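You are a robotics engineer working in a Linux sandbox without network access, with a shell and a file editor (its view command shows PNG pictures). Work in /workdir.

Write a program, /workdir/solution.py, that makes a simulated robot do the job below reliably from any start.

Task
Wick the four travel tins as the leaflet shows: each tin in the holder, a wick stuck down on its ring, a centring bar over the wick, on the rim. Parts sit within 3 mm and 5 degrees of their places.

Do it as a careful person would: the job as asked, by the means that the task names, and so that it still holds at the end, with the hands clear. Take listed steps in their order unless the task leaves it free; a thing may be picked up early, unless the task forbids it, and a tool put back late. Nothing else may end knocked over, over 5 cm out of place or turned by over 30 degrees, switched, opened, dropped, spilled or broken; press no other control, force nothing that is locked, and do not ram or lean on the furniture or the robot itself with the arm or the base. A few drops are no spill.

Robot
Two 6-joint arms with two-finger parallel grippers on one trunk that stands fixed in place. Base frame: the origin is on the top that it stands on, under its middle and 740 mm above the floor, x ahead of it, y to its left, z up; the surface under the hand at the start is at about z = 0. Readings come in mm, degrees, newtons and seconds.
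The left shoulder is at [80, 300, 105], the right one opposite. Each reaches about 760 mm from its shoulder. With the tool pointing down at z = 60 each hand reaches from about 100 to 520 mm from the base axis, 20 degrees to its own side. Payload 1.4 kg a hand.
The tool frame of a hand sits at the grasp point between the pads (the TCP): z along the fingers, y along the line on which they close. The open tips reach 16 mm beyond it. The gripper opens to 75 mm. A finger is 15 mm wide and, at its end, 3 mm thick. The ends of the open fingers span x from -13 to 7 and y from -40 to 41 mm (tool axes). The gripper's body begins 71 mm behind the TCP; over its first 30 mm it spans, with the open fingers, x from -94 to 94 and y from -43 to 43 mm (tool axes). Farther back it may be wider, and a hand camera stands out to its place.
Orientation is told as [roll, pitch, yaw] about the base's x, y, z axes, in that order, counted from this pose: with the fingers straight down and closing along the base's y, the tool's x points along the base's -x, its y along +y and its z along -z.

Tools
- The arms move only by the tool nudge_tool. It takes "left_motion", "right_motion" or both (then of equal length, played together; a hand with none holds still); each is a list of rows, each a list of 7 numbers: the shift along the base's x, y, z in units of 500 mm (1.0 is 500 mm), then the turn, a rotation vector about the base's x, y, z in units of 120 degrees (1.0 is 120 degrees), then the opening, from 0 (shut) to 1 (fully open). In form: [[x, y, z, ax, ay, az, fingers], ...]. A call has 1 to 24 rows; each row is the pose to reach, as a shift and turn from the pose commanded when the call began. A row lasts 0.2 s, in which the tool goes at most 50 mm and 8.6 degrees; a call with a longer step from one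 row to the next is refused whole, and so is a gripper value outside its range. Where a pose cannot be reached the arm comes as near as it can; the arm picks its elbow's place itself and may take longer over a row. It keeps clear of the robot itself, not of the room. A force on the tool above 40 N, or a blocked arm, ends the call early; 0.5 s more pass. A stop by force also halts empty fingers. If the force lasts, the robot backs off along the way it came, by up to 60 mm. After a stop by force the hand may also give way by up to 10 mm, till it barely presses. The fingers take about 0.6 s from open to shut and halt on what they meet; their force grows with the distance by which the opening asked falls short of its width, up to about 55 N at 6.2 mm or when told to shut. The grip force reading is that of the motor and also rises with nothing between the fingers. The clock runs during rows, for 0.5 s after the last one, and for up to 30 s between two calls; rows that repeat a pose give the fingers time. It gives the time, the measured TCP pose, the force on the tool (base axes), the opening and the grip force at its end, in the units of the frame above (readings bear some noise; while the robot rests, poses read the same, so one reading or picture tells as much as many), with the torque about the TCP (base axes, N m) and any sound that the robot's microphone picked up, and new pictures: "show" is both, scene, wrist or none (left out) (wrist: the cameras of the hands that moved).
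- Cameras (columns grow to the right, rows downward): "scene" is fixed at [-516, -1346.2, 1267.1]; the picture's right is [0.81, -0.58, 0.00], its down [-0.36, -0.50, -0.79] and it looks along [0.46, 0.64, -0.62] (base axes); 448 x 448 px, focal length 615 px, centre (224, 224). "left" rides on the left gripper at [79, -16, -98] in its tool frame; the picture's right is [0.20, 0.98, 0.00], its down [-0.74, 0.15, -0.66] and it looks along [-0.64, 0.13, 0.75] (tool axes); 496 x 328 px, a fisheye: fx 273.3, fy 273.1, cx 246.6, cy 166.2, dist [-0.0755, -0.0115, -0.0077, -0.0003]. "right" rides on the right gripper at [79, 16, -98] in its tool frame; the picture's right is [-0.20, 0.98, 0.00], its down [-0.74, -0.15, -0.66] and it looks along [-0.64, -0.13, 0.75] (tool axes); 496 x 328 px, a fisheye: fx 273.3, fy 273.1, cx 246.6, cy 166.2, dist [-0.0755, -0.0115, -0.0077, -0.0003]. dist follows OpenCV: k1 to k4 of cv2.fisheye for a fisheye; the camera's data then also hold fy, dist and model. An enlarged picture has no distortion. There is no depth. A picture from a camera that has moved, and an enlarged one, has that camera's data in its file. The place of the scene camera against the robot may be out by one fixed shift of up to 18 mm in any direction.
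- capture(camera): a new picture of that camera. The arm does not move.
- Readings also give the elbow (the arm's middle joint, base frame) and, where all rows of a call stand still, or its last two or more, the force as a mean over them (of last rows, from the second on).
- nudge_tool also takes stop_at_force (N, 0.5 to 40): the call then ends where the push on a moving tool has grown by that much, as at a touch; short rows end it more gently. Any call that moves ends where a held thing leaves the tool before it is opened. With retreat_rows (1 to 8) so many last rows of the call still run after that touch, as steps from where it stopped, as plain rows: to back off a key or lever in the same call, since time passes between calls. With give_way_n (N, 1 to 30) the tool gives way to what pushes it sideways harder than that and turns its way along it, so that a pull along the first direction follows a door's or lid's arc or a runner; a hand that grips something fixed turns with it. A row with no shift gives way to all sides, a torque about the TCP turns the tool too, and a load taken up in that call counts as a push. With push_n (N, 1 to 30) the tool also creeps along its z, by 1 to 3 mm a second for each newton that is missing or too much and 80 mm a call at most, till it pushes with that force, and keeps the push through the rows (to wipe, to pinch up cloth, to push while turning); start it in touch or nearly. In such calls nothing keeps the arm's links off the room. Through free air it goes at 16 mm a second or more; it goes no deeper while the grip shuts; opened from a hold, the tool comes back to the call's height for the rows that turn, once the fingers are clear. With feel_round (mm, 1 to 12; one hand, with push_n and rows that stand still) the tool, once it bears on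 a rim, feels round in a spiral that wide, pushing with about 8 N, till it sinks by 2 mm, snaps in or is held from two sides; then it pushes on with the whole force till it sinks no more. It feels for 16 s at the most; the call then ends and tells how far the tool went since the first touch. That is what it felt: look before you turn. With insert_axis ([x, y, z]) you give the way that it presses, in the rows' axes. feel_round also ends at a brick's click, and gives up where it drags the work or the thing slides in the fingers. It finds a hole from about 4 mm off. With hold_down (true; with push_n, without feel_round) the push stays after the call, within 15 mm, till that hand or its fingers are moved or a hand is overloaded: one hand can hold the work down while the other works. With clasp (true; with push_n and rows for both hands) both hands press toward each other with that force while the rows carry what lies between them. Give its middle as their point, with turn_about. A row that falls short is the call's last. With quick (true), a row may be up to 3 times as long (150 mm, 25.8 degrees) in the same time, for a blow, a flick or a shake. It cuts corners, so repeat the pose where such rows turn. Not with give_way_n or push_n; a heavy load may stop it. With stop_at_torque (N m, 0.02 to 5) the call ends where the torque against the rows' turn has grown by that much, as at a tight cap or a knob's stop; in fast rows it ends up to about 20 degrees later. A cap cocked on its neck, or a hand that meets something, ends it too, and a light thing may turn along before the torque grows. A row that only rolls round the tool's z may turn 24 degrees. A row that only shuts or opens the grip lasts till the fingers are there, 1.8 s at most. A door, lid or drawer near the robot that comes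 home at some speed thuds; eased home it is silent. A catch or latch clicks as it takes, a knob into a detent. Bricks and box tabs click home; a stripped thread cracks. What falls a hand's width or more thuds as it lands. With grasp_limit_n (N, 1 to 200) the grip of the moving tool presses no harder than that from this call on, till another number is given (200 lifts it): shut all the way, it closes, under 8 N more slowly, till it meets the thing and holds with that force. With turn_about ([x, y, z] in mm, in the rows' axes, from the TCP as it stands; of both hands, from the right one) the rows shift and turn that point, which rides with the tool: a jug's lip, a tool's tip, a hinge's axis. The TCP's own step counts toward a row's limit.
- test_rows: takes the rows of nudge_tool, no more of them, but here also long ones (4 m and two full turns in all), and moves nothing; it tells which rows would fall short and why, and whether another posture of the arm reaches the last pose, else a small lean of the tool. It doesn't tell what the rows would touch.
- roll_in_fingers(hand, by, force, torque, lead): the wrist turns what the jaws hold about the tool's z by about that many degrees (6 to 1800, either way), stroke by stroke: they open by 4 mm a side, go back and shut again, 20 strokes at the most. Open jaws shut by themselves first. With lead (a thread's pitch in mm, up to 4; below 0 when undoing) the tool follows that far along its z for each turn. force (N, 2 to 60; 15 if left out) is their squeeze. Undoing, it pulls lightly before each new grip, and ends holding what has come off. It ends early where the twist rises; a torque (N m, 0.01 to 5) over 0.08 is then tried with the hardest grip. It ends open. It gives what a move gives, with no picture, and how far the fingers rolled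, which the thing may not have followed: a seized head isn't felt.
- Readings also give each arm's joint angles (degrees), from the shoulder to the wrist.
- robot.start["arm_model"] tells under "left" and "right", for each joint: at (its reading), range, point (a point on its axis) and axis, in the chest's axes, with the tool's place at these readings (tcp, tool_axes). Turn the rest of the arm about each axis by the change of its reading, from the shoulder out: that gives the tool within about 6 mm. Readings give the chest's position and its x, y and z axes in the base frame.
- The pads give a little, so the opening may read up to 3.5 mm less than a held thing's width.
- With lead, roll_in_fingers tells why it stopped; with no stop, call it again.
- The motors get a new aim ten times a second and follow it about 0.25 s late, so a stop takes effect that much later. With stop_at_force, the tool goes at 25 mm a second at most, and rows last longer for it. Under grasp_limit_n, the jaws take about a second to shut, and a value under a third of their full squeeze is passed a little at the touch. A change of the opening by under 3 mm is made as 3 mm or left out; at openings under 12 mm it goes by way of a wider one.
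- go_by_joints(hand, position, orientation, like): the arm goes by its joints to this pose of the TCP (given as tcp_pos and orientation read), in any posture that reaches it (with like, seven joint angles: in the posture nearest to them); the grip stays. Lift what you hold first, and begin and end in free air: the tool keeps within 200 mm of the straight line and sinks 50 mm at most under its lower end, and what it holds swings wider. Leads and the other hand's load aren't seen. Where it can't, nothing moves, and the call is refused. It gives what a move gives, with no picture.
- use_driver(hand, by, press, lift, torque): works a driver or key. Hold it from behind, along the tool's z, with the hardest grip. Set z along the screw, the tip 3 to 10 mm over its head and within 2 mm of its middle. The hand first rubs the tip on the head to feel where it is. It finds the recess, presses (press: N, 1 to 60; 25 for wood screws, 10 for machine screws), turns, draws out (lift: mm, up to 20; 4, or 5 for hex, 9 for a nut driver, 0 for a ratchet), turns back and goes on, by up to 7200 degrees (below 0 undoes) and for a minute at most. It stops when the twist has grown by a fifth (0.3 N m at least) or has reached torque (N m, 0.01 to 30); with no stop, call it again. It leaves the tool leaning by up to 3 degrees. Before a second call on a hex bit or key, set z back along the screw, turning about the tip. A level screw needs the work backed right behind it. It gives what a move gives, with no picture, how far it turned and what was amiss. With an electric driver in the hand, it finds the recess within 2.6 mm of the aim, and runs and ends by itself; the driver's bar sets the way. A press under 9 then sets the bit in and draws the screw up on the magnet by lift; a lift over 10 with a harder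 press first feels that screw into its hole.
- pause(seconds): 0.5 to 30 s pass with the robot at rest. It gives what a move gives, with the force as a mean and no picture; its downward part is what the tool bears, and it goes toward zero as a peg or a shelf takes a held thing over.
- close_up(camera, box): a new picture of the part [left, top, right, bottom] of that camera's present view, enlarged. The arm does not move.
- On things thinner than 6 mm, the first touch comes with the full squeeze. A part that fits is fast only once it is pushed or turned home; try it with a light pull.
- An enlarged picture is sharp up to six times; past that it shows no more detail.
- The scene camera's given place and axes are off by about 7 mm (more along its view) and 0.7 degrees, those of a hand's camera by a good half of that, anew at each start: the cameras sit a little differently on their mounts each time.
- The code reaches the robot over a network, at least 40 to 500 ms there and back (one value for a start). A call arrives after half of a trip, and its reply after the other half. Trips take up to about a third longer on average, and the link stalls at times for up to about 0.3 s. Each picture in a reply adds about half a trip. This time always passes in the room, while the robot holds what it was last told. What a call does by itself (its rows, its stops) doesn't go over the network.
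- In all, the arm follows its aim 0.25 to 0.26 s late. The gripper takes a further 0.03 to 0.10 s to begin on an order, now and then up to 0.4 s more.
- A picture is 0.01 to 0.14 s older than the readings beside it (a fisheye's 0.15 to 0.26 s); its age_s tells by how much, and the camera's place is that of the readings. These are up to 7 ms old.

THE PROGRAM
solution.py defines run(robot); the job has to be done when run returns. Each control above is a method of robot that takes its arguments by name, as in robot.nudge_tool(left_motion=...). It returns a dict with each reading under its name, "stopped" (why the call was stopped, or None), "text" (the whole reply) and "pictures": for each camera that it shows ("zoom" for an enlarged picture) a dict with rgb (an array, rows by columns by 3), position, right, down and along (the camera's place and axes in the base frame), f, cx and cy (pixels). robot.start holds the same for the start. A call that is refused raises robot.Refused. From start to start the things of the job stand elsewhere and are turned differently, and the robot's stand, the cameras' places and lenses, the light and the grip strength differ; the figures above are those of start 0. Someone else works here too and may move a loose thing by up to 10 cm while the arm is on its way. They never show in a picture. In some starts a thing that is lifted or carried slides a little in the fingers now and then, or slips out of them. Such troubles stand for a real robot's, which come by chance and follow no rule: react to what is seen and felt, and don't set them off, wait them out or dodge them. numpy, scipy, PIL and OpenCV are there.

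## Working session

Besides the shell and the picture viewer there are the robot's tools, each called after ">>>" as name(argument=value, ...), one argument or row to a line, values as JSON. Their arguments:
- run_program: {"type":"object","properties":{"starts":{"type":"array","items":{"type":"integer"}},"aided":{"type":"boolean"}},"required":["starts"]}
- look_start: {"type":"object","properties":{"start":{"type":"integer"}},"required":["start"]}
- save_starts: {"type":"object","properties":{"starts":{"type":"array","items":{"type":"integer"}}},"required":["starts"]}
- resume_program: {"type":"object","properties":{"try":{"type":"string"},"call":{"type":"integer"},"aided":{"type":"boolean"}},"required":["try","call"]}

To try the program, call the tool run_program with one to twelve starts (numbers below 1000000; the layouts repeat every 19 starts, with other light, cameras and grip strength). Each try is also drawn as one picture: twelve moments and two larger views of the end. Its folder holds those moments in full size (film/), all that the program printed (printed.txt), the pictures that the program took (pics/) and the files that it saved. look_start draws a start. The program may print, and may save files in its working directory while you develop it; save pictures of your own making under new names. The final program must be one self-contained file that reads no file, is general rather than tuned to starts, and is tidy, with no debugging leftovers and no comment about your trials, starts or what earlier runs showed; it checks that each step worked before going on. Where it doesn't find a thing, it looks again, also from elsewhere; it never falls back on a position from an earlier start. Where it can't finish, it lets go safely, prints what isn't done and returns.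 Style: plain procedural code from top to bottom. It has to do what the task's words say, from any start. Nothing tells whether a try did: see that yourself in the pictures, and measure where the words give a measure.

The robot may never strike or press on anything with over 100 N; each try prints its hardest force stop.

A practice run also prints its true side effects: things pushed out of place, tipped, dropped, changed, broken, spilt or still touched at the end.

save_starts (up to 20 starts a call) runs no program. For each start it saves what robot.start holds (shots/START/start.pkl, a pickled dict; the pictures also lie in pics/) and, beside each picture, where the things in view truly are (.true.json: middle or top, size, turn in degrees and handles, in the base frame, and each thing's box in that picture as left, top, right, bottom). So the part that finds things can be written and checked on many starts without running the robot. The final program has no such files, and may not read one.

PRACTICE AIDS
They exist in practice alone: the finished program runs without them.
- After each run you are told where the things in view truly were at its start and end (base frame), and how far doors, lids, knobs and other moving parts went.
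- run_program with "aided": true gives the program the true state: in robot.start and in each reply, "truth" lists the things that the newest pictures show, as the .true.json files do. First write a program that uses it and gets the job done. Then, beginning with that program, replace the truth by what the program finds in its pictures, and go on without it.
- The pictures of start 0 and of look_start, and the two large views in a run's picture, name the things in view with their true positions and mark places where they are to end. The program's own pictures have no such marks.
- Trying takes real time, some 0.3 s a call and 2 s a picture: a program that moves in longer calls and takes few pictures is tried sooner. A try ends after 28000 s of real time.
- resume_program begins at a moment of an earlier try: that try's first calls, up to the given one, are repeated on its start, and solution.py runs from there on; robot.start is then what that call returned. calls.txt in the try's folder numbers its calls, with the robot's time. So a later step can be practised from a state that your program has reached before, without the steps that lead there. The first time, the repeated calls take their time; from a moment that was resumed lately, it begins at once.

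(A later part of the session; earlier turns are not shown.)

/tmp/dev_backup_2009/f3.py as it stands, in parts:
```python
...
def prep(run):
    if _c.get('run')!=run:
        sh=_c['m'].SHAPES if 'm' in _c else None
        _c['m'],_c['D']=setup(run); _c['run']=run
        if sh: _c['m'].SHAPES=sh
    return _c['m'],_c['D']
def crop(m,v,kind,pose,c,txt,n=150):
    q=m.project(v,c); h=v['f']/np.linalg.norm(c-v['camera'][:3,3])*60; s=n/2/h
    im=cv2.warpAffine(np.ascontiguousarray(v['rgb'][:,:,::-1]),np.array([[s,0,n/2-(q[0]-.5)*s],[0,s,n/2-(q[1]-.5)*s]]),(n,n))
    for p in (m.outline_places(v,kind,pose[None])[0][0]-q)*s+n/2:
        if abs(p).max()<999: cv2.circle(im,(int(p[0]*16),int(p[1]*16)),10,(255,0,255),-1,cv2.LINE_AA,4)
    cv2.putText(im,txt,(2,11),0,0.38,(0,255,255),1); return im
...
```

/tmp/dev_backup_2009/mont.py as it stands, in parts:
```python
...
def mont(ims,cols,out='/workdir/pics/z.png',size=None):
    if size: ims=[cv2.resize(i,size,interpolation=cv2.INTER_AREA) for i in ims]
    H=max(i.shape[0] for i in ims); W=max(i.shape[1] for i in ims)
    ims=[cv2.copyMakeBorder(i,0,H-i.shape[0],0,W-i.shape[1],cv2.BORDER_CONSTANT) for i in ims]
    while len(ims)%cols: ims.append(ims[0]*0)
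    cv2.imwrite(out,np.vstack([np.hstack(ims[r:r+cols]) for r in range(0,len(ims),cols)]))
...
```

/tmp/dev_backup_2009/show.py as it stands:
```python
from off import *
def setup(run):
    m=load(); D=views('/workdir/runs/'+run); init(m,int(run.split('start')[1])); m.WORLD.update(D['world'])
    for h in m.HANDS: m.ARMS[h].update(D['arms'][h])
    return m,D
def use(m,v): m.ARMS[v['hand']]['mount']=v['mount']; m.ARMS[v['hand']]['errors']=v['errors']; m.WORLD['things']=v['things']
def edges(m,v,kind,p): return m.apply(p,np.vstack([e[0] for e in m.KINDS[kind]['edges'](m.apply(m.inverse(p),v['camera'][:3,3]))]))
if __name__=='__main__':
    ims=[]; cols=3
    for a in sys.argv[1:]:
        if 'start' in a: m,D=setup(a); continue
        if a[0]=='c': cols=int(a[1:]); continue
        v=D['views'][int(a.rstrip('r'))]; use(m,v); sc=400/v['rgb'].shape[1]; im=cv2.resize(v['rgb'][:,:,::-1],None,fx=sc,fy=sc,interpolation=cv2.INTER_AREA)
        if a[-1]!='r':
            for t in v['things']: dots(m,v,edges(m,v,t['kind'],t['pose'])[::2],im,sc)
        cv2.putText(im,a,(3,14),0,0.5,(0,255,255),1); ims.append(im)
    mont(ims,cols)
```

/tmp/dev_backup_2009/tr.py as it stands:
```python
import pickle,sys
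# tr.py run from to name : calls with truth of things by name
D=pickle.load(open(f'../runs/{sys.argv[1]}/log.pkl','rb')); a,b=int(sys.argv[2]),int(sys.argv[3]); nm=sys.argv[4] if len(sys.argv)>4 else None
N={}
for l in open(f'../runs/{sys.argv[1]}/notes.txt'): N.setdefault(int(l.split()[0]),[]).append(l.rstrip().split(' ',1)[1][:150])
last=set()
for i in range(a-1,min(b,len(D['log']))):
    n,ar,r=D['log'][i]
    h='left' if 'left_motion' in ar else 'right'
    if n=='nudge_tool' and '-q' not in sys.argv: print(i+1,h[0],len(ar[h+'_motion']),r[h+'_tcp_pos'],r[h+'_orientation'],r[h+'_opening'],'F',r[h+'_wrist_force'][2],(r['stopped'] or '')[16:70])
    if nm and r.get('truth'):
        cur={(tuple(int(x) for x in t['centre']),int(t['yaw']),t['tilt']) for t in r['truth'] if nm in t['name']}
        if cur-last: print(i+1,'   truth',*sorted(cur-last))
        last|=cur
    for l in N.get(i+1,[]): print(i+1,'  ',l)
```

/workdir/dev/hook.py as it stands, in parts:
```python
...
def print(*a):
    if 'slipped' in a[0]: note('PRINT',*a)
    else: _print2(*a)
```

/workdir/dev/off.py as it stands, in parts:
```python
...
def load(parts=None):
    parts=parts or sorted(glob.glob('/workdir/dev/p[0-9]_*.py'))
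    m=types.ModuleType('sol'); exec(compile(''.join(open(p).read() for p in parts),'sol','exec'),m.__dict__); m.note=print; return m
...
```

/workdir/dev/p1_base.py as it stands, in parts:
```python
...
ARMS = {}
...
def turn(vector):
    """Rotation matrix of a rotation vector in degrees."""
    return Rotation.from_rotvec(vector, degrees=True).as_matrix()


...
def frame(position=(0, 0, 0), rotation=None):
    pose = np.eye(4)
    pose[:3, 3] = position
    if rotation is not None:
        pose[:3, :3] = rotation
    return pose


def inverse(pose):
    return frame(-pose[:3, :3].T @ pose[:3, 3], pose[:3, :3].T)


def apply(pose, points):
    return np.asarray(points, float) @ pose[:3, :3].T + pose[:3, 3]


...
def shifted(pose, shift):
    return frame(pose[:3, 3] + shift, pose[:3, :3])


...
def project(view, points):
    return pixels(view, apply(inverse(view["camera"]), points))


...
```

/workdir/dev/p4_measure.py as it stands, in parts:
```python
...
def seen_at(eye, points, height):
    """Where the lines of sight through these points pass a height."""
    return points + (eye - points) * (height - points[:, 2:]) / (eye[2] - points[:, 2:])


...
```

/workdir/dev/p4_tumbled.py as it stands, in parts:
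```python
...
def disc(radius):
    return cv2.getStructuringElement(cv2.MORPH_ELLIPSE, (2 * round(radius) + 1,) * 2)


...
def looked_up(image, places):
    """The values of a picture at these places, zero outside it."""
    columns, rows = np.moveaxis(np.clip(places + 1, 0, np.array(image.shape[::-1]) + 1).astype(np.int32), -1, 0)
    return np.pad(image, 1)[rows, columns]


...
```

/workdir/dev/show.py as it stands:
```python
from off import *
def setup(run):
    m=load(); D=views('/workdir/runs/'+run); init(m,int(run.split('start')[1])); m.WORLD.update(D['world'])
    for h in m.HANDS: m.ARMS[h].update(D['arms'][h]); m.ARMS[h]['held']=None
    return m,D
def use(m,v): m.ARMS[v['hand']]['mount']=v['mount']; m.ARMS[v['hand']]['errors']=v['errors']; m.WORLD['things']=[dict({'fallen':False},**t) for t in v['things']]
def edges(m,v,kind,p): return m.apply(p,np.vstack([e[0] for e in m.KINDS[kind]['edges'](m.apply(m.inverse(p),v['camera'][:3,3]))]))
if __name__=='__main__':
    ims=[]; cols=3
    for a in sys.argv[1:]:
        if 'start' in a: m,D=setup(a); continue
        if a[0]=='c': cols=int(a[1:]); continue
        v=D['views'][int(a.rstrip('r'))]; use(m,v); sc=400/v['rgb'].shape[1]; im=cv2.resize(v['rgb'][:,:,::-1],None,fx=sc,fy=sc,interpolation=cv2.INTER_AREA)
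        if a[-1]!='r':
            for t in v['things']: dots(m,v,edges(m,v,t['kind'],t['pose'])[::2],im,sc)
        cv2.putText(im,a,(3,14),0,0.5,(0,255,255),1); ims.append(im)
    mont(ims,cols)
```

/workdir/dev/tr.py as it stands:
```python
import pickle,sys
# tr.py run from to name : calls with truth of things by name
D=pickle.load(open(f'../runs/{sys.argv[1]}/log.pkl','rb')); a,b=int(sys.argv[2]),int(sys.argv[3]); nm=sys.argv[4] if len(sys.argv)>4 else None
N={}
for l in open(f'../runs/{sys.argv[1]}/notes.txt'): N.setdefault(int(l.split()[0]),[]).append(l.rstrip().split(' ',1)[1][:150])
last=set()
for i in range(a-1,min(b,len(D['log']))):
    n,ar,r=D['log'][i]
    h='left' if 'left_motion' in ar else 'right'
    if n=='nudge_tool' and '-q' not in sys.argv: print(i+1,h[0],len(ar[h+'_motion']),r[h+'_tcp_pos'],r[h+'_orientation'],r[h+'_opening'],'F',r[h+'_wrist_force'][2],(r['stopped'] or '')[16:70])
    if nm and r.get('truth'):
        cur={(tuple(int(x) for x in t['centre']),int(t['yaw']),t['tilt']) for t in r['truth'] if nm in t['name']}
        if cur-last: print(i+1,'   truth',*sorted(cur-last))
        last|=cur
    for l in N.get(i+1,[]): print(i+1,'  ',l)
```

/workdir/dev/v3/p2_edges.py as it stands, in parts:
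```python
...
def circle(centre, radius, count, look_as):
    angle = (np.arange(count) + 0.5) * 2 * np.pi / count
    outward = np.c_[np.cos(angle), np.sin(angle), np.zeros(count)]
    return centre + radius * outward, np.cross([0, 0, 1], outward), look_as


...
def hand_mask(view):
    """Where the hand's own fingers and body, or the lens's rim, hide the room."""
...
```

>>> run_program(
  starts=[27,29,31,33,34,36],
  aided=true,
)

```text
start 27: the program ran to its end; ended at 1629 s after 796 calls; force stops 0; side effects: none; picture: runs/021_start27/film.png
truly, at the start (base frame, mm): travel tin middle [137.0, -59.0, 19.0], turned 167.0 degrees; tabbed wick middle [463.0, -143.0, 51.0], turned 91.0 degrees; centring bar middle [445.0, -412.0, 11.0], turned -18.0 degrees; travel tin middle [378.0, 87.0, 19.0], turned 75.0 degrees; tabbed wick middle [463.0, -191.0, 51.0], turned 91.0 degrees; centring bar middle [399.0, -277.0, 11.0], turned 92.0 degrees; travel tin middle [507.0, 210.0, 19.0], turned 62.0 degrees; tabbed wick middle [464.0, -239.0, 51.0], turned 91.0 degrees; centring bar middle [283.0, -423.0, 11.0], turned -137.0 degrees; travel tin middle [233.0, 81.0, 19.0], turned 86.0 degrees; tabbed wick middle [465.0, -287.0, 51.0], turned 91.0 degrees; centring bar middle [184.0, -526.0, 11.0], turned 78.0 degrees; wick plate middle [459.0, -215.0, 3.0], turned -89.0 degrees; wick spool middle [630.0, 325.0, 40.0], turned 90.0 degrees; leaflet middle [612.0, -156.0, 133.0], turned -90.0 degrees; lid carton middle [630.0, -655.0, 40.0], turned -97.0 degrees
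truly, at the end (base frame, mm): travel tin middle [320.0, -220.0, 25.0], turned -59.0 degrees; tabbed wick middle [320.0, -311.0, 55.0], turned 18.0 degrees; centring bar middle [320.0, -311.0, 48.0], turned 0.0 degrees; travel tin middle [320.0, -39.0, 25.0], turned -162.0 degrees; centring bar middle [399.0, -277.0, 11.0], turned 92.0 degrees; travel tin middle [365.0, 264.0, 19.0], turned 87.0 degrees; tabbed wick middle [320.0, -40.0, 55.0], turned 72.0 degrees; centring bar middle [320.0, -39.0, 48.0], turned -179.0 degrees; travel tin middle [320.0, -311.0, 25.0], turned 9.0 degrees; tabbed wick middle [465.0, -287.0, 51.0], turned 91.0 degrees; centring bar middle [319.0, -220.0, 48.0], turned 180.0 degrees; mould tube middle [408.0, 845.0, 45.0], turned 90.0 degrees; wick plate middle [459.0, -215.0, 3.0], turned -89.0 degrees
90 Trying again: the tin is not where it was.
796 Not done: pocket 3 has no tin; pocket 3 has no wick; pocket 3 has no bar.
clock 1628.5 calls 796 views 210 cpu 288

start 29: the program ran to its end; ended at 1105 s after 735 calls; force stops 0; side effects: none; picture: runs/021_start29/film.png
truly, at the start (base frame, mm): travel tin middle [143.0, 488.0, 19.0], turned -33.0 degrees; tabbed wick middle [371.0, 129.0, 51.0], turned 93.0 degrees; centring bar middle [111.0, 111.0, 11.0], turned -103.0 degrees; travel tin middle [3.0, 136.0, 19.0], turned -116.0 degrees; tabbed wick middle [374.0, 81.0, 51.0], turned 93.0 degrees; centring bar middle [344.0, -223.0, 11.0], turned -55.0 degrees; travel tin middle [345.0, 293.0, 19.0], turned -56.0 degrees; tabbed wick middle [376.0, 33.0, 51.0], turned 93.0 degrees; centring bar middle [295.0, 165.0, 11.0], turned 98.0 degrees; travel tin middle [288.0, 498.0, 19.0], turned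 168.0 degrees; tabbed wick middle [379.0, -15.0, 51.0], turned 93.0 degrees; centring bar middle [356.0, -131.0, 11.0], turned -39.0 degrees; lid carton middle [530.0, -355.0, 40.0], turned -97.0 degrees; leaflet middle [519.0, 125.0, 133.0], turned -90.0 degrees; wick plate middle [370.0, 57.0, 3.0], turned -87.0 degrees; wick spool middle [530.0, 625.0, 40.0], turned 90.0 degrees
truly, at the end (base frame, mm): travel tin middle [220.0, 81.0, 25.0], turned 16.0 degrees; tabbed wick middle [220.0, 170.0, 55.0], turned 93.0 degrees; centring bar middle [221.0, 171.0, 48.0], turned 0.0 degrees; travel tin middle [219.0, 259.0, 25.0], turned 157.0 degrees; tabbed wick middle [218.0, 259.0, 55.0], turned -145.0 degrees; centring bar middle [219.0, -10.0, 48.0], turned 1.0 degrees; travel tin middle [219.0, -10.0, 25.0], turned -118.0 degrees; tabbed wick middle [220.0, 81.0, 55.0], turned 102.0 degrees; centring bar middle [220.0, 259.0, 48.0], turned 0.0 degrees; travel tin middle [219.0, 170.0, 25.0], turned 94.0 degrees; tabbed wick middle [220.0, -10.0, 55.0], turned 91.0 degrees; centring bar middle [219.0, 81.0, 48.0], turned 0.0 degrees; wick spool middle [530.0, 625.0, 40.0], turned 90.0 degrees; lid carton middle [530.0, -355.0, 40.0], turned -97.0 degrees
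truly, parts that move: kettle switch turns from 0 (shut) to 14 (open) degrees: 0 at the start, 0 to 0 on the way, 0 at the end; kettle lid turns from 0 (shut) to 82 (open) degrees: -0 at the start, -0 to -0 on the way, -0 at the end
214 Trying again: the right arm was held up on its way.
337 Trying again: the tin is not where it was.
735 All four tins are wicked.
clock 1104.5 calls 735 views 195 cpu 197

start 31: the program ran to its end; ended at 713 s after 525 calls; force stops 0; side effects: none; picture: runs/021_start31/film.png
truly, at the start (base frame, mm): travel tin middle [165.0, -90.0, 19.0], turned 109.0 degrees; tabbed wick middle [447.0, -181.0, 51.0], turned 81.0 degrees; centring bar middle [244.0, -482.0, 11.0], turned -27.0 degrees; travel tin middle [277.0, 123.0, 19.0], turned -67.0 degrees; tabbed wick middle [440.0, -229.0, 51.0], turned 81.0 degrees; centring bar middle [331.0, -552.0, 11.0], turned -102.0 degrees; travel tin middle [427.0, 67.0, 19.0], turned -178.0 degrees; tabbed wick middle [432.0, -276.0, 51.0], turned 81.0 degrees; centring bar middle [213.0, -211.0, 11.0], turned 164.0 degrees; travel tin middle [288.0, 242.0, 19.0], turned 150.0 degrees; tabbed wick middle [425.0, -323.0, 51.0], turned 81.0 degrees; centring bar middle [557.0, -468.0, 11.0], turned 148.0 degrees; wick spool middle [630.0, 325.0, 40.0], turned 90.0 degrees; wick plate middle [431.0, -251.0, 3.0], turned -99.0 degrees; lid carton middle [630.0, -655.0, 40.0], turned -97.0 degrees; leaflet middle [618.0, -194.0, 133.0], turned -90.0 degrees
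truly, at the end (base frame, mm): travel tin middle [319.0, -311.0, 25.0], turned 64.0 degrees; tabbed wick middle [319.0, -311.0, 55.0], turned -173.0 degrees; centring bar middle [320.0, -220.0, 48.0], turned 0.0 degrees; travel tin middle [320.0, -220.0, 25.0], turned -96.0 degrees; tabbed wick middle [319.0, -219.0, 55.0], turned 50.0 degrees; centring bar middle [321.0, -130.0, 48.0], turned 0.0 degrees; travel tin middle [321.0, -130.0, 25.0], turned 169.0 degrees; tabbed wick middle [320.0, -40.0, 55.0], turned 79.0 degrees; centring bar middle [319.0, -310.0, 48.0], turned 180.0 degrees; travel tin middle [320.0, -39.0, 25.0], turned 105.0 degrees; tabbed wick middle [320.0, -130.0, 55.0], turned 173.0 degrees; centring bar middle [319.0, -40.0, 48.0], turned -180.0 degrees; wick plate middle [431.0, -252.0, 3.0], turned -99.0 degrees
525 All four tins are wicked.
clock 713.2 calls 525 views 142 cpu 134

start 33: the program ran to its end; ended at 816 s after 573 calls; force stops 0; side effects: none; picture: runs/021_start33/film.png
truly, at the start (base frame, mm): travel tin middle [525.0, 177.0, 19.0], turned -66.0 degrees; tabbed wick middle [455.0, -91.0, 51.0], turned 78.0 degrees; centring bar middle [206.0, -150.0, 11.0], turned -14.0 degrees; travel tin middle [347.0, 184.0, 19.0], turned 27.0 degrees; tabbed wick middle [445.0, -138.0, 51.0], turned 78.0 degrees; centring bar middle [493.0, -484.0, 11.0], turned -83.0 degrees; travel tin middle [134.0, -54.0, 19.0], turned -39.0 degrees; tabbed wick middle [434.0, -185.0, 51.0], turned 78.0 degrees; centring bar middle [234.0, -417.0, 11.0], turned 95.0 degrees; travel tin middle [446.0, 17.0, 19.0], turned -1.0 degrees; tabbed wick middle [424.0, -231.0, 51.0], turned 78.0 degrees; centring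 bar middle [300.0, -577.0, 11.0], turned -177.0 degrees; wick plate middle [434.0, -160.0, 3.0], turned -102.0 degrees; leaflet middle [613.0, -192.0, 133.0], turned -90.0 degrees; wick spool middle [630.0, 325.0, 40.0], turned 90.0 degrees; lid carton middle [630.0, -655.0, 40.0], turned -97.0 degrees
truly, at the end (base frame, mm): travel tin middle [319.0, -129.0, 25.0], turned -112.0 degrees; tabbed wick middle [320.0, -221.0, 55.0], turned 73.0 degrees; centring bar middle [320.0, -221.0, 48.0], turned 0.0 degrees; travel tin middle [321.0, -40.0, 25.0], turned -3.0 degrees; tabbed wick middle [321.0, -310.0, 55.0], turned 88.0 degrees; centring bar middle [320.0, -39.0, 48.0], turned 0.0 degrees; travel tin middle [320.0, -310.0, 25.0], turned -114.0 degrees; tabbed wick middle [320.0, -130.0, 55.0], turned 60.0 degrees; centring bar middle [320.0, -311.0, 48.0], turned -180.0 degrees; travel tin middle [320.0, -220.0, 25.0], turned -8.0 degrees; tabbed wick middle [322.0, -39.0, 55.0], turned -19.0 degrees; centring bar middle [318.0, -130.0, 48.0], turned -180.0 degrees
528 Trying again: the bar is not where it was.
573 All four tins are wicked.
clock 816.5 calls 573 views 160 cpu 170

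start 34: the program ran to its end; ended at 1227 s after 782 calls; force stops 0; side effects: none; picture: runs/021_start34/film.png
truly, at the start (base frame, mm): travel tin middle [179.0, 20.0, 19.0], turned -140.0 degrees; tabbed wick middle [467.0, -52.0, 51.0], turned 91.0 degrees; centring bar middle [404.0, -396.0, 11.0], turned 30.0 degrees; travel tin middle [289.0, 97.0, 19.0], turned -139.0 degrees; tabbed wick middle [468.0, -100.0, 51.0], turned 91.0 degrees; centring bar middle [173.0, -269.0, 11.0], turned -158.0 degrees; travel tin middle [311.0, 247.0, 19.0], turned -83.0 degrees; tabbed wick middle [469.0, -148.0, 51.0], turned 91.0 degrees; centring bar middle [515.0, -536.0, 11.0], turned -87.0 degrees; travel tin middle [450.0, 47.0, 19.0], turned -124.0 degrees; tabbed wick middle [470.0, -196.0, 51.0], turned 91.0 degrees; centring bar middle [361.0, -476.0, 11.0], turned -143.0 degrees; wick plate middle [464.0, -124.0, 3.0], turned -89.0 degrees; wick spool middle [630.0, 325.0, 40.0], turned 90.0 degrees; leaflet middle [615.0, -183.0, 133.0], turned -91.0 degrees; lid carton middle [630.0, -655.0, 40.0], turned -97.0 degrees
truly, at the end (base frame, mm): travel tin middle [321.0, -219.0, 25.0], turned 160.0 degrees; tabbed wick middle [319.0, -40.0, 55.0], turned 70.0 degrees; centring bar middle [319.0, -130.0, 48.0], turned 0.0 degrees; travel tin middle [320.0, -310.0, 25.0], turned 129.0 degrees; tabbed wick middle [319.0, -310.0, 55.0], turned 27.0 degrees; centring bar middle [319.0, -310.0, 48.0], turned 180.0 degrees; travel tin middle [319.0, -39.0, 25.0], turned -115.0 degrees; centring bar middle [321.0, -40.0, 48.0], turned 0.0 degrees; travel tin middle [320.0, -130.0, 25.0], turned 101.0 degrees; centring bar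 middle [320.0, -219.0, 48.0], turned -180.0 degrees; mould tube middle [340.0, 810.0, 45.0], turned 90.0 degrees; mould tube middle [340.0, 880.0, 45.0], turned 90.0 degrees; mould tube middle [408.0, 845.0, 45.0], turned 90.0 degrees
782 All four tins are wicked.
clock 1226.6 calls 782 views 215 cpu 289

start 36: the program ran to its end; ended at 1162 s after 724 calls; force stops 0; side effects: none; picture: runs/021_start36/film.png
truly, at the start (base frame, mm): travel tin middle [293.0, 99.0, 19.0], turned -134.0 degrees; tabbed wick middle [438.0, -40.0, 51.0], turned 94.0 degrees; centring bar middle [377.0, -505.0, 11.0], turned 102.0 degrees; travel tin middle [211.0, 222.0, 19.0], turned 94.0 degrees; tabbed wick middle [441.0, -88.0, 51.0], turned 94.0 degrees; centring bar middle [442.0, -580.0, 11.0], turned 80.0 degrees; travel tin middle [185.0, -76.0, 19.0], turned 68.0 degrees; tabbed wick middle [445.0, -136.0, 51.0], turned 94.0 degrees; centring bar middle [612.0, -412.0, 11.0], turned 135.0 degrees; travel tin middle [409.0, 134.0, 19.0], turned 12.0 degrees; tabbed wick middle [449.0, -184.0, 51.0], turned 94.0 degrees; centring bar middle [383.0, -378.0, 11.0], turned 48.0 degrees; wick plate middle [438.0, -113.0, 3.0], turned -86.0 degrees; wick spool middle [630.0, 325.0, 40.0], turned 90.0 degrees; leaflet middle [602.0, -147.0, 133.0], turned -91.0 degrees; lid carton middle [630.0, -655.0, 40.0], turned -97.0 degrees
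truly, at the end (base frame, mm): travel tin middle [188.0, -592.0, 19.0], turned 33.0 degrees; tabbed wick middle [320.0, -40.0, 55.0], turned 76.0 degrees; centring bar middle [319.0, -220.0, 48.0], turned 180.0 degrees; travel tin middle [320.0, -39.0, 25.0], turned 50.0 degrees; tabbed wick middle [320.0, -130.0, 55.0], turned 60.0 degrees; centring bar middle [512.0, -646.0, 11.0], turned 87.0 degrees; travel tin middle [320.0, -220.0, 25.0], turned 16.0 degrees; tabbed wick middle [319.0, -221.0, 55.0], turned 50.0 degrees; centring bar middle [320.0, -130.0, 48.0], turned 180.0 degrees; travel tin middle [321.0, -130.0, 25.0], turned -18.0 degrees; tabbed wick middle [449.0, -184.0, 51.0], turned 94.0 degrees; centring bar middle [321.0, -39.0, 48.0], turned -180.0 degrees
629 Trying again: the bar is not where it was.
724 Not done: pocket 1 has no tin; pocket 1 has no wick; pocket 1 has no bar.
clock 1162.4 calls 724 views 193 cpu 244
```

```bash
cd /workdir/dev; cat > rec.sh <<'E'
for r in "$@"; do echo "== $r"; grep -E "DROP|PRINT|sighted|examined|RIGHT|shift|reached|release|STOPPED" ../runs/$r/notes.txt | grep -v slipped | sed -E 's/array//g; s/ +/ /g; s/ t[0-9]+ / /' | cut -c1-135; done
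E
sh rec.sh 021_start27 021_start36
```

```text
== 021_start27
90 v34 PRINT Trying again: the tin is not where it was.
98 v38 sighted tin 156.25 [429.2 106. -0.5]
107 v42 examined tin 202.56 [427.6 105.4 37.3] 178.55 1.36
107 v42 RIGHT tin ('left', ([422.2, 108.5, 19.3]), [-0.62, -0.0, -0.78], ([-0.6, 0.2, 25.8]))
110 v43 shift [3.8 0. 0. ] 128.60
112 v43 reached [ 0.2 0.9 -1.5 -0.1 0.2 0.1]
115 v43 release [379.3 340.3 33.7] [-0.13, 0.99, -0.0] [0.75, 0.21, -0.63]
132 v47 sighted tin 131.59 [303. 345.9 30.2]
143 v51 examined tin 115.46 [303. 345.6 30.6] 90.16 2.85
143 v51 RIGHT tin ('left', ([306. , 313.9, 36.3]), [0.77, 0.05, -0.64], ([-0. , -0.6, 24.2]))
149 v52 shift [1.5 1.5 0. ] 161.08
151 v52 reached [-0.3 -8.7 7.3 0.1 0.3 -0.5]
154 v52 release [348.4 184.9 40.5] [-0.0, 0.01, 1.0] [-0.64, 0.0, -0.77]
171 v56 sighted tin 209.81 [359.2 178.7 1.4]
180 v60 examined tin 222.60 [359.1 180.7 1.1] 0.88 0.88
191 v62 DROP tin 11
205 v66 sighted tin 102.84 [ 238.4 -125.1 28.9]
216 v70 examined tin 164.07 [ 238.8 -125.6 29.9] 89.58 7.70
216 v70 RIGHT tin ('right', ([ 208.1, -125.6, 37. ]), [-0.63, 0.13, -0.76], ([ 0.2, 0.7, 24.4]))
219 v71 shift [ 3.8 -0.8 0. ] 171.31
221 v71 reached [-1.1 0.8 -1.3 -0.1 0. 0.1]
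224 v71 release [ 263.1 -537.4 34.8] [-0.07, -0.05, 1.0] [0.71, 0.0, -0.71]
240 v75 sighted tin 221.52 [ 261.1 -538. 1.1]
249 v79 examined tin 243.71 [ 260.9 -537.3 1.8] 0.78 0.73
263 v81 DROP tin 15
276 v85 sighted tin 71.41 [ 312. -154.1 17.5]
289 v89 examined tin 167.55 [ 311.5 -154.7 53.7] 179.74 0.12
289 v89 RIGHT tin ('right', ([ 308.6, -152.4, 36.9]), [0.77, 0.0, -0.64], ([ 1. , 3.7, 23.2]))
293 v90 shift [2.2 0. 0. ] 141.88
295 v90 reached [-7.9 5.7 8.2 -0. -0.2 0.2]
298 v90 release [130.4 53.1 43.4] [-0.91, 0.38, 0.17] [-0.75, -0.21, -0.63]
318 v94 sighted tin 151.25 [138. 60.4 32.4]
328 v98 examined tin 162.66 [104.7 76.9 33.1] 89.68 21.46
328 v98 RIGHT tin ('right', ([126.6, 67.5, 36.4]), [0.76, -0.11, -0.64], ([-0.8, 3.1, 16.2]))
334 v99 shift [-2.2 2.2 0. ] 165.99
336 v99 reached [ 9.4 -1.8 7.6 0.6 -0.6 -0.4]
339 v99 release [158.2 -11. 33.1] [-0.01, 0.0, 1.0] [-0.64, 0.0, -0.77]
359 v103 sighted tin 183.68 [159.7 2. 37.9]
376 v107 examined tin 190.44 [158.8 2. 37.9] 178.61 0.72
376 v107 RIGHT tin ('right', ([157.2, -4. , 19.9]), [-0.63, 0.02, -0.78], ([-0.6, -0.2, 25.8]))
383 v108 shift [0.8 3. 0. ] 163.80
385 v108 reached [-0.4 -0.9 -1.1 -0.1 -0.2 -0.2]
388 v108 release [119.2 58.8 33.5] [-0.98, 0.18, 0.0] [0.75, 0.21, -0.63]
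409 v112 sighted tin 109.08 [138. 76. 31.8]
421 v116 examined tin 140.05 [139.4 76.7 33.5] 90.18 11.84
421 v116 RIGHT tin ('left', ([117.5, 81.8, 37.5]), [-0.48, -0.31, -0.82], ([ 2.2, -3.7, 17.5]))
426 v117 shift [0. 0. 0.] 257.66
428 v117 reached [-0.2 -0. -2.5 0.2 -0. -0. ]
431 v117 release [280. 99.3 32.1] [0.24, 0.25, 0.94] [0.64, 0.0, -0.77]
445 v121 sighted tin 209.08 [284. 95.9 1.9]
454 v125 examined tin 220.02 [284.1 96.7 1.9] 1.64 1.28
467 v127 DROP tin 2
480 v131 sighted tin 136.30 [ 291.6 -501.8 1.2]
490 v135 examined tin 240.14 [ 290.4 -502.2 2.3] 0.89 0.13
550 v153 DROP tin 12
564 v157 sighted tin 69.79 [ 347. -164.2 16.6]
573 v161 examined tin 165.93 [ 349.2 -162.9 53.5] 178.24 0.91
573 v161 RIGHT tin ('left', ([ 350.6, -159.5, 36.7]), [-0.78, -0.03, -0.63], ([-1.9, -3.3, 23.2]))
580 v162 shift [-1.5 -4.5 0. ] 36.88
582 v162 reached [-0.2 -0.5 -1.1 0. -0.1 -0.1]
585 v162 release [379.2 340.5 35.5] [-0.15, 0.97, 0.17] [0.75, 0.21, -0.63]
602 v166 sighted tin 123.57 [307.9 320.9 30.2]
613 v170 examined tin 122.01 [308.3 321.3 30. ] 88.20 24.38
613 v170 RIGHT tin ('left', ([306.2, 342.7, 35.4]), [0.31, -0.1, -0.95], ([ 2.3, 4.1, 18.3]))
616 v171 shift [ 0. -0.8 0. ] 111.34
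618 v171 reached [ 0.5 -1.1 -1.5 -0.1 0.2 0.2]
621 v171 release [378.1 258.1 31.1] [0.06, 0.39, 0.92] [-0.75, -0.21, -0.63]
637 v175 sighted tin 222.94 [375.4 257.6 0.4]
646 v179 examined tin 241.76 [374.5 257.6 0.9] 1.40 0.13
796 v209 PRINT Not done: pocket 3 has no tin; pocket 3 has no wick; pocket 3 has no bar.
== 021_start36
71 v27 DROP tin 6
86 v31 sighted tin 116.90 [ 311.4 -219.7 7.2]
96 v35 examined tin 145.39 [ 311.9 -219.7 7. ] 0.97 0.86
158 v51 DROP tin 9
172 v55 sighted tin 87.00 [ 376. -198.5 10.1]
181 v59 examined tin 153.27 [ 375.7 -199.1 9.8] 19.37 5.67
181 v59 RIGHT tin ('right', ([ 382.6, -200.2, 42.2]), [-0.2, 0.1, -0.98], ([ 0. , -0.5, 24.1]))
184 v60 shift [-0.8 1.5 0. ] 174.09
186 v60 reached [ 0.4 0.9 -1. 0.1 0.3 -0.1]
189 v60 release [178.1 -23.3 31.7] [-0.01, -0.0, 1.0] [-0.5, 0.0, -0.87]
208 v64 sighted tin 231.04 [179.9 -18.6 2.9]
224 v68 examined tin 242.85 [179.2 -18.8 2.4] 1.43 1.16
302 v88 DROP tin 11
317 v92 sighted tin 82.79 [ 78.6 -49. 39.1]
327 v96 examined tin 176.34 [ 77.8 -50.9 42.1] 177.87 1.66
327 v96 RIGHT tin ('right', ([ 81.4, -57.6, 23.2]), [-0.74, -0.01, -0.67], ([-0.7, 0.4, 25.6]))
333 v97 shift [-0.8 -0.8 0. ] 91.53
335 v97 reached [-0.3 0.3 -2. -0.2 -0.3 -0.1]
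338 v97 release [ 219.6 -558.7 43. ] [0.78, 0.57, 0.25] [0.8, 0.21, -0.56]
359 v101 sighted tin 124.37 [ 218.5 -570.5 29.4]
368 v105 examined tin 171.61 [ 250.3 -550. 29.7] 89.69 29.34
368 v105 RIGHT tin ('right', ([ 230.2, -562.8, 33. ]), [0.76, 0.01, -0.65], ([-1.6, 2.8, 16.2]))
372 v106 shift [2.2 0.8 0. ] 151.82
374 v106 reached [-6.7 -3.3 7.6 0.7 0.2 -0.4]
377 v106 release [ 214.4 -550.6 32. ] [0.0, -0.0, 1.0] [-0.64, 0.0, -0.77]
395 v110 sighted tin 160.29 [ 222.3 -556.4 39.2]
405 v114 examined tin 197.66 [ 223.1 -556.1 38.2] 178.73 1.26
405 v114 RIGHT tin ('right', ([ 218.8, -551.8, 20.2]), [-0.63, -0.01, -0.78], ([-0.6, -0.3, 25.8]))
408 v115 shift [0. 0.8 0. ] 165.81
410 v115 reached [-0.6 0.4 -2.8 0. -0.1 0.1]
413 v115 release [ 117.6 -599.3 35.4] [-0.97, -0.22, 0.01] [0.75, -0.21, -0.63]
430 v119 sighted tin 114.59 [ 136.6 -597.1 30.9]
440 v123 examined tin 155.99 [ 100.4 -605.7 32.6] 91.21 28.78
440 v123 RIGHT tin ('right', ([ 130.6, -598.8, 38.8]), [0.66, -0.02, -0.75], ([-0.4, -0.7, 24.4]))
446 v124 shift [-2.2 -1.5 0. ] 148.09
448 v124 reached [-1.1 0.5 -0. 0.2 -0.1 -0.2]
451 v124 release [ 216.2 -554. 30.1] [0.0, -0.0, 1.0] [-0.77, 0.0, -0.64]
469 v128 sighted tin 166.96 [ 219.6 -560. 38.9]
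479 v132 examined tin 208.75 [ 220.1 -560.6 38.8] 178.77 0.12
479 v132 RIGHT tin ('right', ([ 220.9, -554.6, 20.8]), [-0.63, -0.02, -0.77], ([ 0.5, -0.5, 25.8]))
482 v133 shift [ 0. -0.8 0. ] 162.44
484 v133 reached [-0.9 0.1 -1.9 0.5 -0.1 -0.2]
487 v133 release [ 117.9 -599.9 35.5] [-0.97, -0.23, -0.01] [0.75, -0.21, -0.63]
504 v137 sighted tin 190.89 [ 179.5 -591.8 1.6]
514 v141 examined tin 225.26 [ 178.3 -591.1 3.8] 0.95 0.01
602 v158 DROP bar 7
616 v162 sighted bar 106.90 [ 340.1 -447.6 0.7]
625 v166 examined bar 208.76 [ 338.2 -449.1 0.9] 1.06 0.51
629 v168 PRINT Trying again: the bar is not where it was.
639 v172 sighted bar 97.48 [ 502.3 -643.9 0.9]
648 v176 examined bar 192.98 [ 502.8 -644.7 1.1] 1.36 0.30
724 v192 PRINT Not done: pocket 1 has no tin; pocket 1 has no wick; pocket 1 has no bar.
```

```bash
cd /workdir/dev; export OMP_NUM_THREADS=1 OPENBLAS_NUM_THREADS=1; python3 tr.py 021_start27 70 108 'travel tin' -q | cut -c1-170; cat > f8.py <<'E'
from show import *
import os
NM={'tin':'travel tin','wick':'tabbed wick','bar':'centring bar'}
def exam(pat):
    for r in sorted(glob.glob(f'../runs/{pat}*')):
        run=os.path.basename(r); D=pickle.load(open(r+'/log.pkl','rb')); H=D['world']['holder']
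        hc=min([(320,-75),(220,125),(320,-275),(320,-175)],key=lambda c:np.linalg.norm(H[:2,3]-c)); R=H[:3,:3]*np.sign(H[0,0]); R[2,2]=1
        for rec in D['recs']:
            if rec['tag']!='examined': continue
            T=[t for n,a,q in D['log'][rec['n']-12:rec['n']] for t in q.get('truth') or [] if t['name']==NM[rec['kind']]]
            c=rec['pose'][:3,3]+rec['pose'][:3,2]*{'tin':18.8,'wick':45,'bar':11}[rec['kind']]
            T=[dict(t,mine=R@(np.array(t['centre'])-[*hc,0])+H[:3,3]) for t in T[::-1]]
            t=min(T,key=lambda t:np.linalg.norm(t['mine']-c)) if T else None
            yield run,dict(kind=rec['kind'],pose=rec['pose'],c=c,true=t,close=list(range(rec['v']-rec['count']+1,rec['v']+1)),score=rec['args'][1],n=rec['n'])
if __name__=='__main__':
    for run,r in exam(sys.argv[1]):
        t=r['true']; tilt=np.degrees(np.arccos(r['pose'][2,2]))
        print(f"{run[9:]}/{r['n']} {r['kind']} t{t['tilt']}>{tilt:.0f} d{np.linalg.norm(t['mine']-r['c']):.0f} s{r['score']:.0f}" if t else 'none',end=' | ')
E
python3 f8.py 021
```

```text
70    truth ((137, -59, 19), 167, 0) ((231, 77, 70), 86, 0) ((378, 87, 19), 75, 0) ((507, 210, 19), 62, 0)
71    truth ((330, -289, 84), 14, 0)
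72    truth ((319, -309, 79), 9, 1)
73    truth ((318, -309, 79), 9, 1)
73    v28 t134 holder [ 0.1  0.1 -0.2 -0.   0.   0. ]
74    v29 t134 held 0.91 [-0.4  0.1 -2.8  0.   0.  -0.5]
74    v29 t134 aim 52 [ 0.9 -0.7 -2.6  0.4  0.1  0. ]
75    truth ((320, -311, 42), 9, 1)
76    v30 t138 holder [-0.1 -0.2 -0.2 -0.   0.  -0. ]
77    v31 t138 held 0.97 [ 0.   0.  -0.  -0.   0.   0.1]
77    v31 t138 aim 17 [-0.8  0.8 -0.8 -0.2  0.3  0. ]
78    truth ((320, -311, 39), 9, 0)
79    truth ((319, -311, 37), 9, 0)
80    truth ((320, -311, 35), 9, 1)
81    truth ((320, -311, 34), 9, 1)
81    v31 t144 crept [ 0.1 -0.7  9.4  0.  -0.4 -0.1]
82    truth ((320, -311, 25), 9, 0)
82    v31 t146 lower True [ 0.4  0.6  0.6  0.  -0.2 -0. ] [-0.4, 0.0, 0.7]
86    v33 t149 sits 0.92 [-0.  -0.7  0.1] 0.49 0
86    v33 t149 PLAN tin left [382.  80.] 315 6 [319.7 -45.1] 3
89    truth ((422, 114, 19), 74, 0)
90    v34 t160 size_up 0 [11.9  5.   4.2  0.   0.  -0. ]
90    v34 t160 PRINT Trying again: the tin is not where it was.
98    v38 t175 sighted tin 156.25 [429.2 106.   -0.5]
107    v42 t195 examined tin 202.56 [427.6 105.4  37.3] 178.55 1.36
107    v42 t195 RIGHT tin ('left', array([422.2, 108.5,  19.3]), [-0.62, -0.0, -0.78], array([-0.6,  0.2, 25.8]))
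27/107 tin t0>179 d1 s203 | 27/143 tin t90>90 d2 s115 | 27/180 tin t0>1 d1 s223 | 27/216 tin t90>90 d1 s164 | 27/249 tin t0>1 d3 s244 | 27/289 tin t180>180 d1 s168 | 27/328 tin t90>90 d4 s163 | none | 27/421 tin t90>90 d5 s140 | 27/454 tin t0>2 d2 s220 | 27/490 tin t0>1 d2 s240 | 27/573 tin t180>178 d1 s166 | 27/613 tin t90>88 d2 s122 | 27/646 tin t0>1 d1 s242 | 29/98 tin t26>26 d1 s164 | 29/132 tin t0>0 d3 s259 | 29/357 tin t0>1 d4 s222 | 29/401 tin t90>90 d1 s155 | 29/440 tin t0>1 d3 s227 | 29/472 tin t0>1 d2 s242 | 31/288 wick t75>73 d2 s88 | 31/334 wick t0>0 d3 s118 | 31/442 bar t0>1 d1 s225 | 31/500 bar t0>1 d2 s239 | 33/202 wick t76>76 d2 s69 | 33/242 wick t0>2 d2 s103 | 33/302 wick t0>0 d2 s87 | 33/340 wick t0>1 d2 s76 | 33/421 wick t0>2 d2 s90 | 33/547 bar t0>1 d2 s197 | 34/175 tin t0>180 d1 s217 | 34/211 tin t90>91 d1 s165 | 34/245 tin t0>1 d1 s236 | 34/277 tin t0>86 d40 s14 | 34/352 tin t90>90 d2 s152 | 34/389 tin t0>1 d4 s227 | 34/506 wick t52>52 d1 s108 | 34/554 wick t0>1 d2 s127 | 34/614 wick t0>1 d2 s125 | 36/96 tin t0>1 d1 s145 | 36/181 tin t19>19 d1 s153 | 36/224 tin t0>1 d3 s243 | 36/327 tin t180>178 d5 s176 | 36/368 tin t90>90 d2 s172 | 36/405 tin t180>179 d1 s198 | 36/440 tin t90>91 d3 s156 | 36/479 tin t180>179 d1 s209 | 36/514 tin t0>1 d4 s225 | 36/625 bar t0>1 d1 s209 | 36/648 bar t0>1 d2 s193 | 
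```

```bash
cd /workdir/dev; export OMP_NUM_THREADS=1 OPENBLAS_NUM_THREADS=1; cat > f9.py <<'E'
from f8 import *
from f3 import crop,prep
ims=[]
for run,r in exam(sys.argv[1]):
    if f"{run[9:]}/{r['n']}" in sys.argv[2:]:
        m,D=prep(run)
        for i in r['close']: v=D['views'][i]; use(m,v); ims.append(crop(m,v,r['kind'],r['pose'] if i%2 else m.shifted(r['pose'],[0,900,0]),r['c'],f"{run[9:]}/{r['n']}",160))
mont(ims,8)
E
python3 f9.py 021 27/107 27/143 27/328 36/368 36/440 36/405 34/175 27/216 34/277 27/289
```

```text
(no output)
```

View /workdir/pics/z.png

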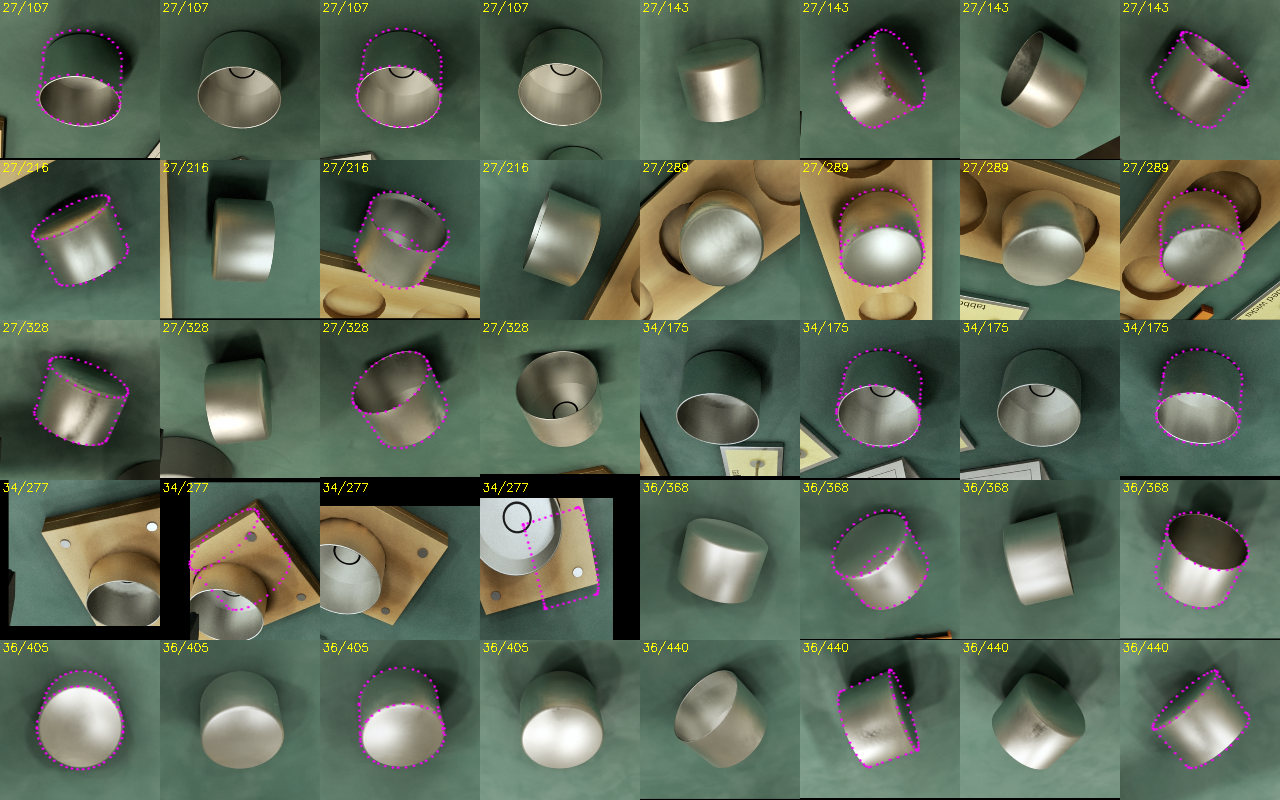

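```bash
cd /workdir/dev; export OMP_NUM_THREADS=1 OPENBLAS_NUM_THREADS=1; cat > f10.py <<'E'
from f8 import *
from f3 import crop,prep
FL='27/107 27/328 36/368 36/440 34/175'.split()
def feats(m,V,pose):
    rim=[];green=[];ring=[];step=[]
    for v in V:
        eye=m.apply(m.inverse(pose),v['camera'][:3,3]); sc=v['f']/np.linalg.norm(eye); seen=~m.hand_mask(v)
        L=np.log(v['image'].mean(-1)+10)
        th=cv2.dilate(cv2.morphologyEx(L,cv2.MORPH_TOPHAT,m.disc(max(2,0.9*sc))),m.disc(1.2*sc))
        bh=cv2.dilate(cv2.morphologyEx(L,cv2.MORPH_BLACKHAT,m.disc(max(2,1.5*sc))),m.disc(1.5*sc))
        P=m.circle([0,0,37.6],29,60,None)[0]; vis=(eye[2]>37.6)|(P[:,:2]@eye[:2]>29**2)
        q=m.project(v,m.apply(pose,P[vis])); rim+=list(m.looked_up(th,q)[m.looked_up(seen,q)])
        if eye[2]>37.6+0.15*np.linalg.norm(eye):
            q=m.project(v,m.apply(pose,np.vstack([m.circle([0,0,37.6],r,r,None)[0] for r in (6,14,22)])))
            lg=np.log((v['image']+3)/(m.ARMS[v['hand']]['table colour']+3)); green+=list(m.looked_up(lg[...,0]-lg[...,1],q)[m.looked_up(seen,q)])
            R=m.circle([0,0,4],9.3,30,None)[0]; R=R[np.hypot(*m.seen_at(eye,R,37.6).T[:2])<27]
            if len(R): q=m.project(v,m.apply(pose,R)); ring+=list(m.looked_up(bh,q)[m.looked_up(seen,q)])
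    f=lambda a:f'{np.median(a):5.2f}' if len(a)>5 else '  -  '
    return f'rim{f(rim)} red{f(green)} ring{f(ring)}'
for run,r in exam(sys.argv[1]):
    if r['kind']!='tin' or r['score']<45: continue
    m,D=prep(run); V=[D['views'][i] for i in r['close']]; use(m,V[0]); name=f"{run[9:]}/{r['n']}"
    F=m.frame([0,0,37.6],m.turn([180,0,0])); p=r['pose']@F if name in FL else r['pose']
    print(f"{name:7} t{np.degrees(np.arccos(p[2,2])):4.0f}",feats(m,V,p),'|',feats(m,V,p@F))
E
python3 f10.py 021
```

```text
27/107  t   1 rim 0.41 red 0.30 ring 2.15 | rim 0.04 red  -   ring  -  
27/143  t  90 rim 0.04 red 0.27 ring  -   | rim 0.03 red-0.01 ring  -  
27/180  t   1 rim 0.30 red 0.29 ring 2.08 | rim 0.04 red  -   ring  -  
27/216  t  90 rim 0.04 red 0.28 ring  -   | rim 0.06 red 0.18 ring  -  
27/249  t   1 rim 0.38 red 0.30 ring 2.12 | rim 0.06 red  -   ring  -  
27/289  t 180 rim 0.05 red  -   ring  -   | rim 0.03 red 0.32 ring 0.02
27/328  t  90 rim 0.05 red 0.27 ring 2.26 | rim 0.04 red-0.10 ring  -  
27/376  t 179 rim 0.06 red  -   ring  -   | rim 0.03 red 0.31 ring 0.01
27/421  t  90 rim 0.04 red 0.27 ring  -   | rim 0.03 red-0.09 ring  -  
27/454  t   2 rim 0.22 red 0.30 ring 2.11 | rim 0.05 red  -   ring  -  
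27/490  t   1 rim 0.39 red 0.30 ring 2.22 | rim 0.05 red  -   ring  -  
27/573  t 178 rim 0.06 red  -   ring  -   | rim 0.03 red 0.32 ring 0.01
27/613  t  88 rim 0.04 red 0.29 ring  -   | rim 0.03 red-0.02 ring  -  
27/646  t   1 rim 0.32 red 0.30 ring 2.05 | rim 0.04 red  -   ring  -  
29/98   t  26 rim 0.39 red 0.33 ring 2.33 | rim 0.05 red  -   ring  -  
29/132  t   0 rim 0.34 red 0.32 ring 2.18 | rim 0.03 red  -   ring  -  
29/357  t   1 rim 0.35 red 0.32 ring 2.22 | rim 0.04 red  -   ring  -  
29/401  t  90 rim 0.04 red 0.33 ring  -   | rim 0.04 red 0.19 ring  -  
29/440  t   1 rim 0.27 red 0.30 ring 1.96 | rim 0.07 red  -   ring  -  
29/472  t   1 rim 0.28 red 0.30 ring 2.07 | rim 0.07 red  -   ring  -  
34/175  t   0 rim 0.53 red 0.30 ring 2.22 | rim 0.09 red  -   ring  -  
34/211  t  91 rim 0.06 red 0.31 ring  -   | rim 0.07 red 0.06 ring  -  
34/245  t   1 rim 0.25 red 0.30 ring 2.11 | rim 0.07 red  -   ring  -  
34/352  t  90 rim 0.10 red 0.28 ring 2.62 | rim 0.05 red  -   ring  -  
34/389  t   1 rim 0.27 red 0.28 ring 2.03 | rim 0.06 red  -   ring  -  
36/96   t   1 rim 0.15 red 0.28 ring 2.05 | rim 0.01 red  -   ring  -  
36/181  t  19 rim 0.26 red 0.30 ring 2.32 | rim 0.03 red  -   ring  -  
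36/224  t   1 rim 0.16 red 0.28 ring 1.89 | rim 0.02 red  -   ring  -  
36/327  t 178 rim 0.02 red  -   ring  -   | rim 0.01 red 0.28 ring 0.00
36/368  t  90 rim 0.03 red 0.30 ring  -   | rim 0.02 red 0.05 ring  -  
36/405  t 179 rim 0.02 red  -   ring  -   | rim 0.01 red 0.28 ring 0.01
36/440  t  89 rim 0.02 red 0.27 ring  -   | rim 0.02 red-0.08 ring  -  
36/479  t 179 rim 0.02 red  -   ring  -   | rim 0.01 red 0.28 ring 0.01
36/514  t   1 rim 0.26 red 0.28 ring 1.85 | rim 0.02 red  -   ring  -  
```

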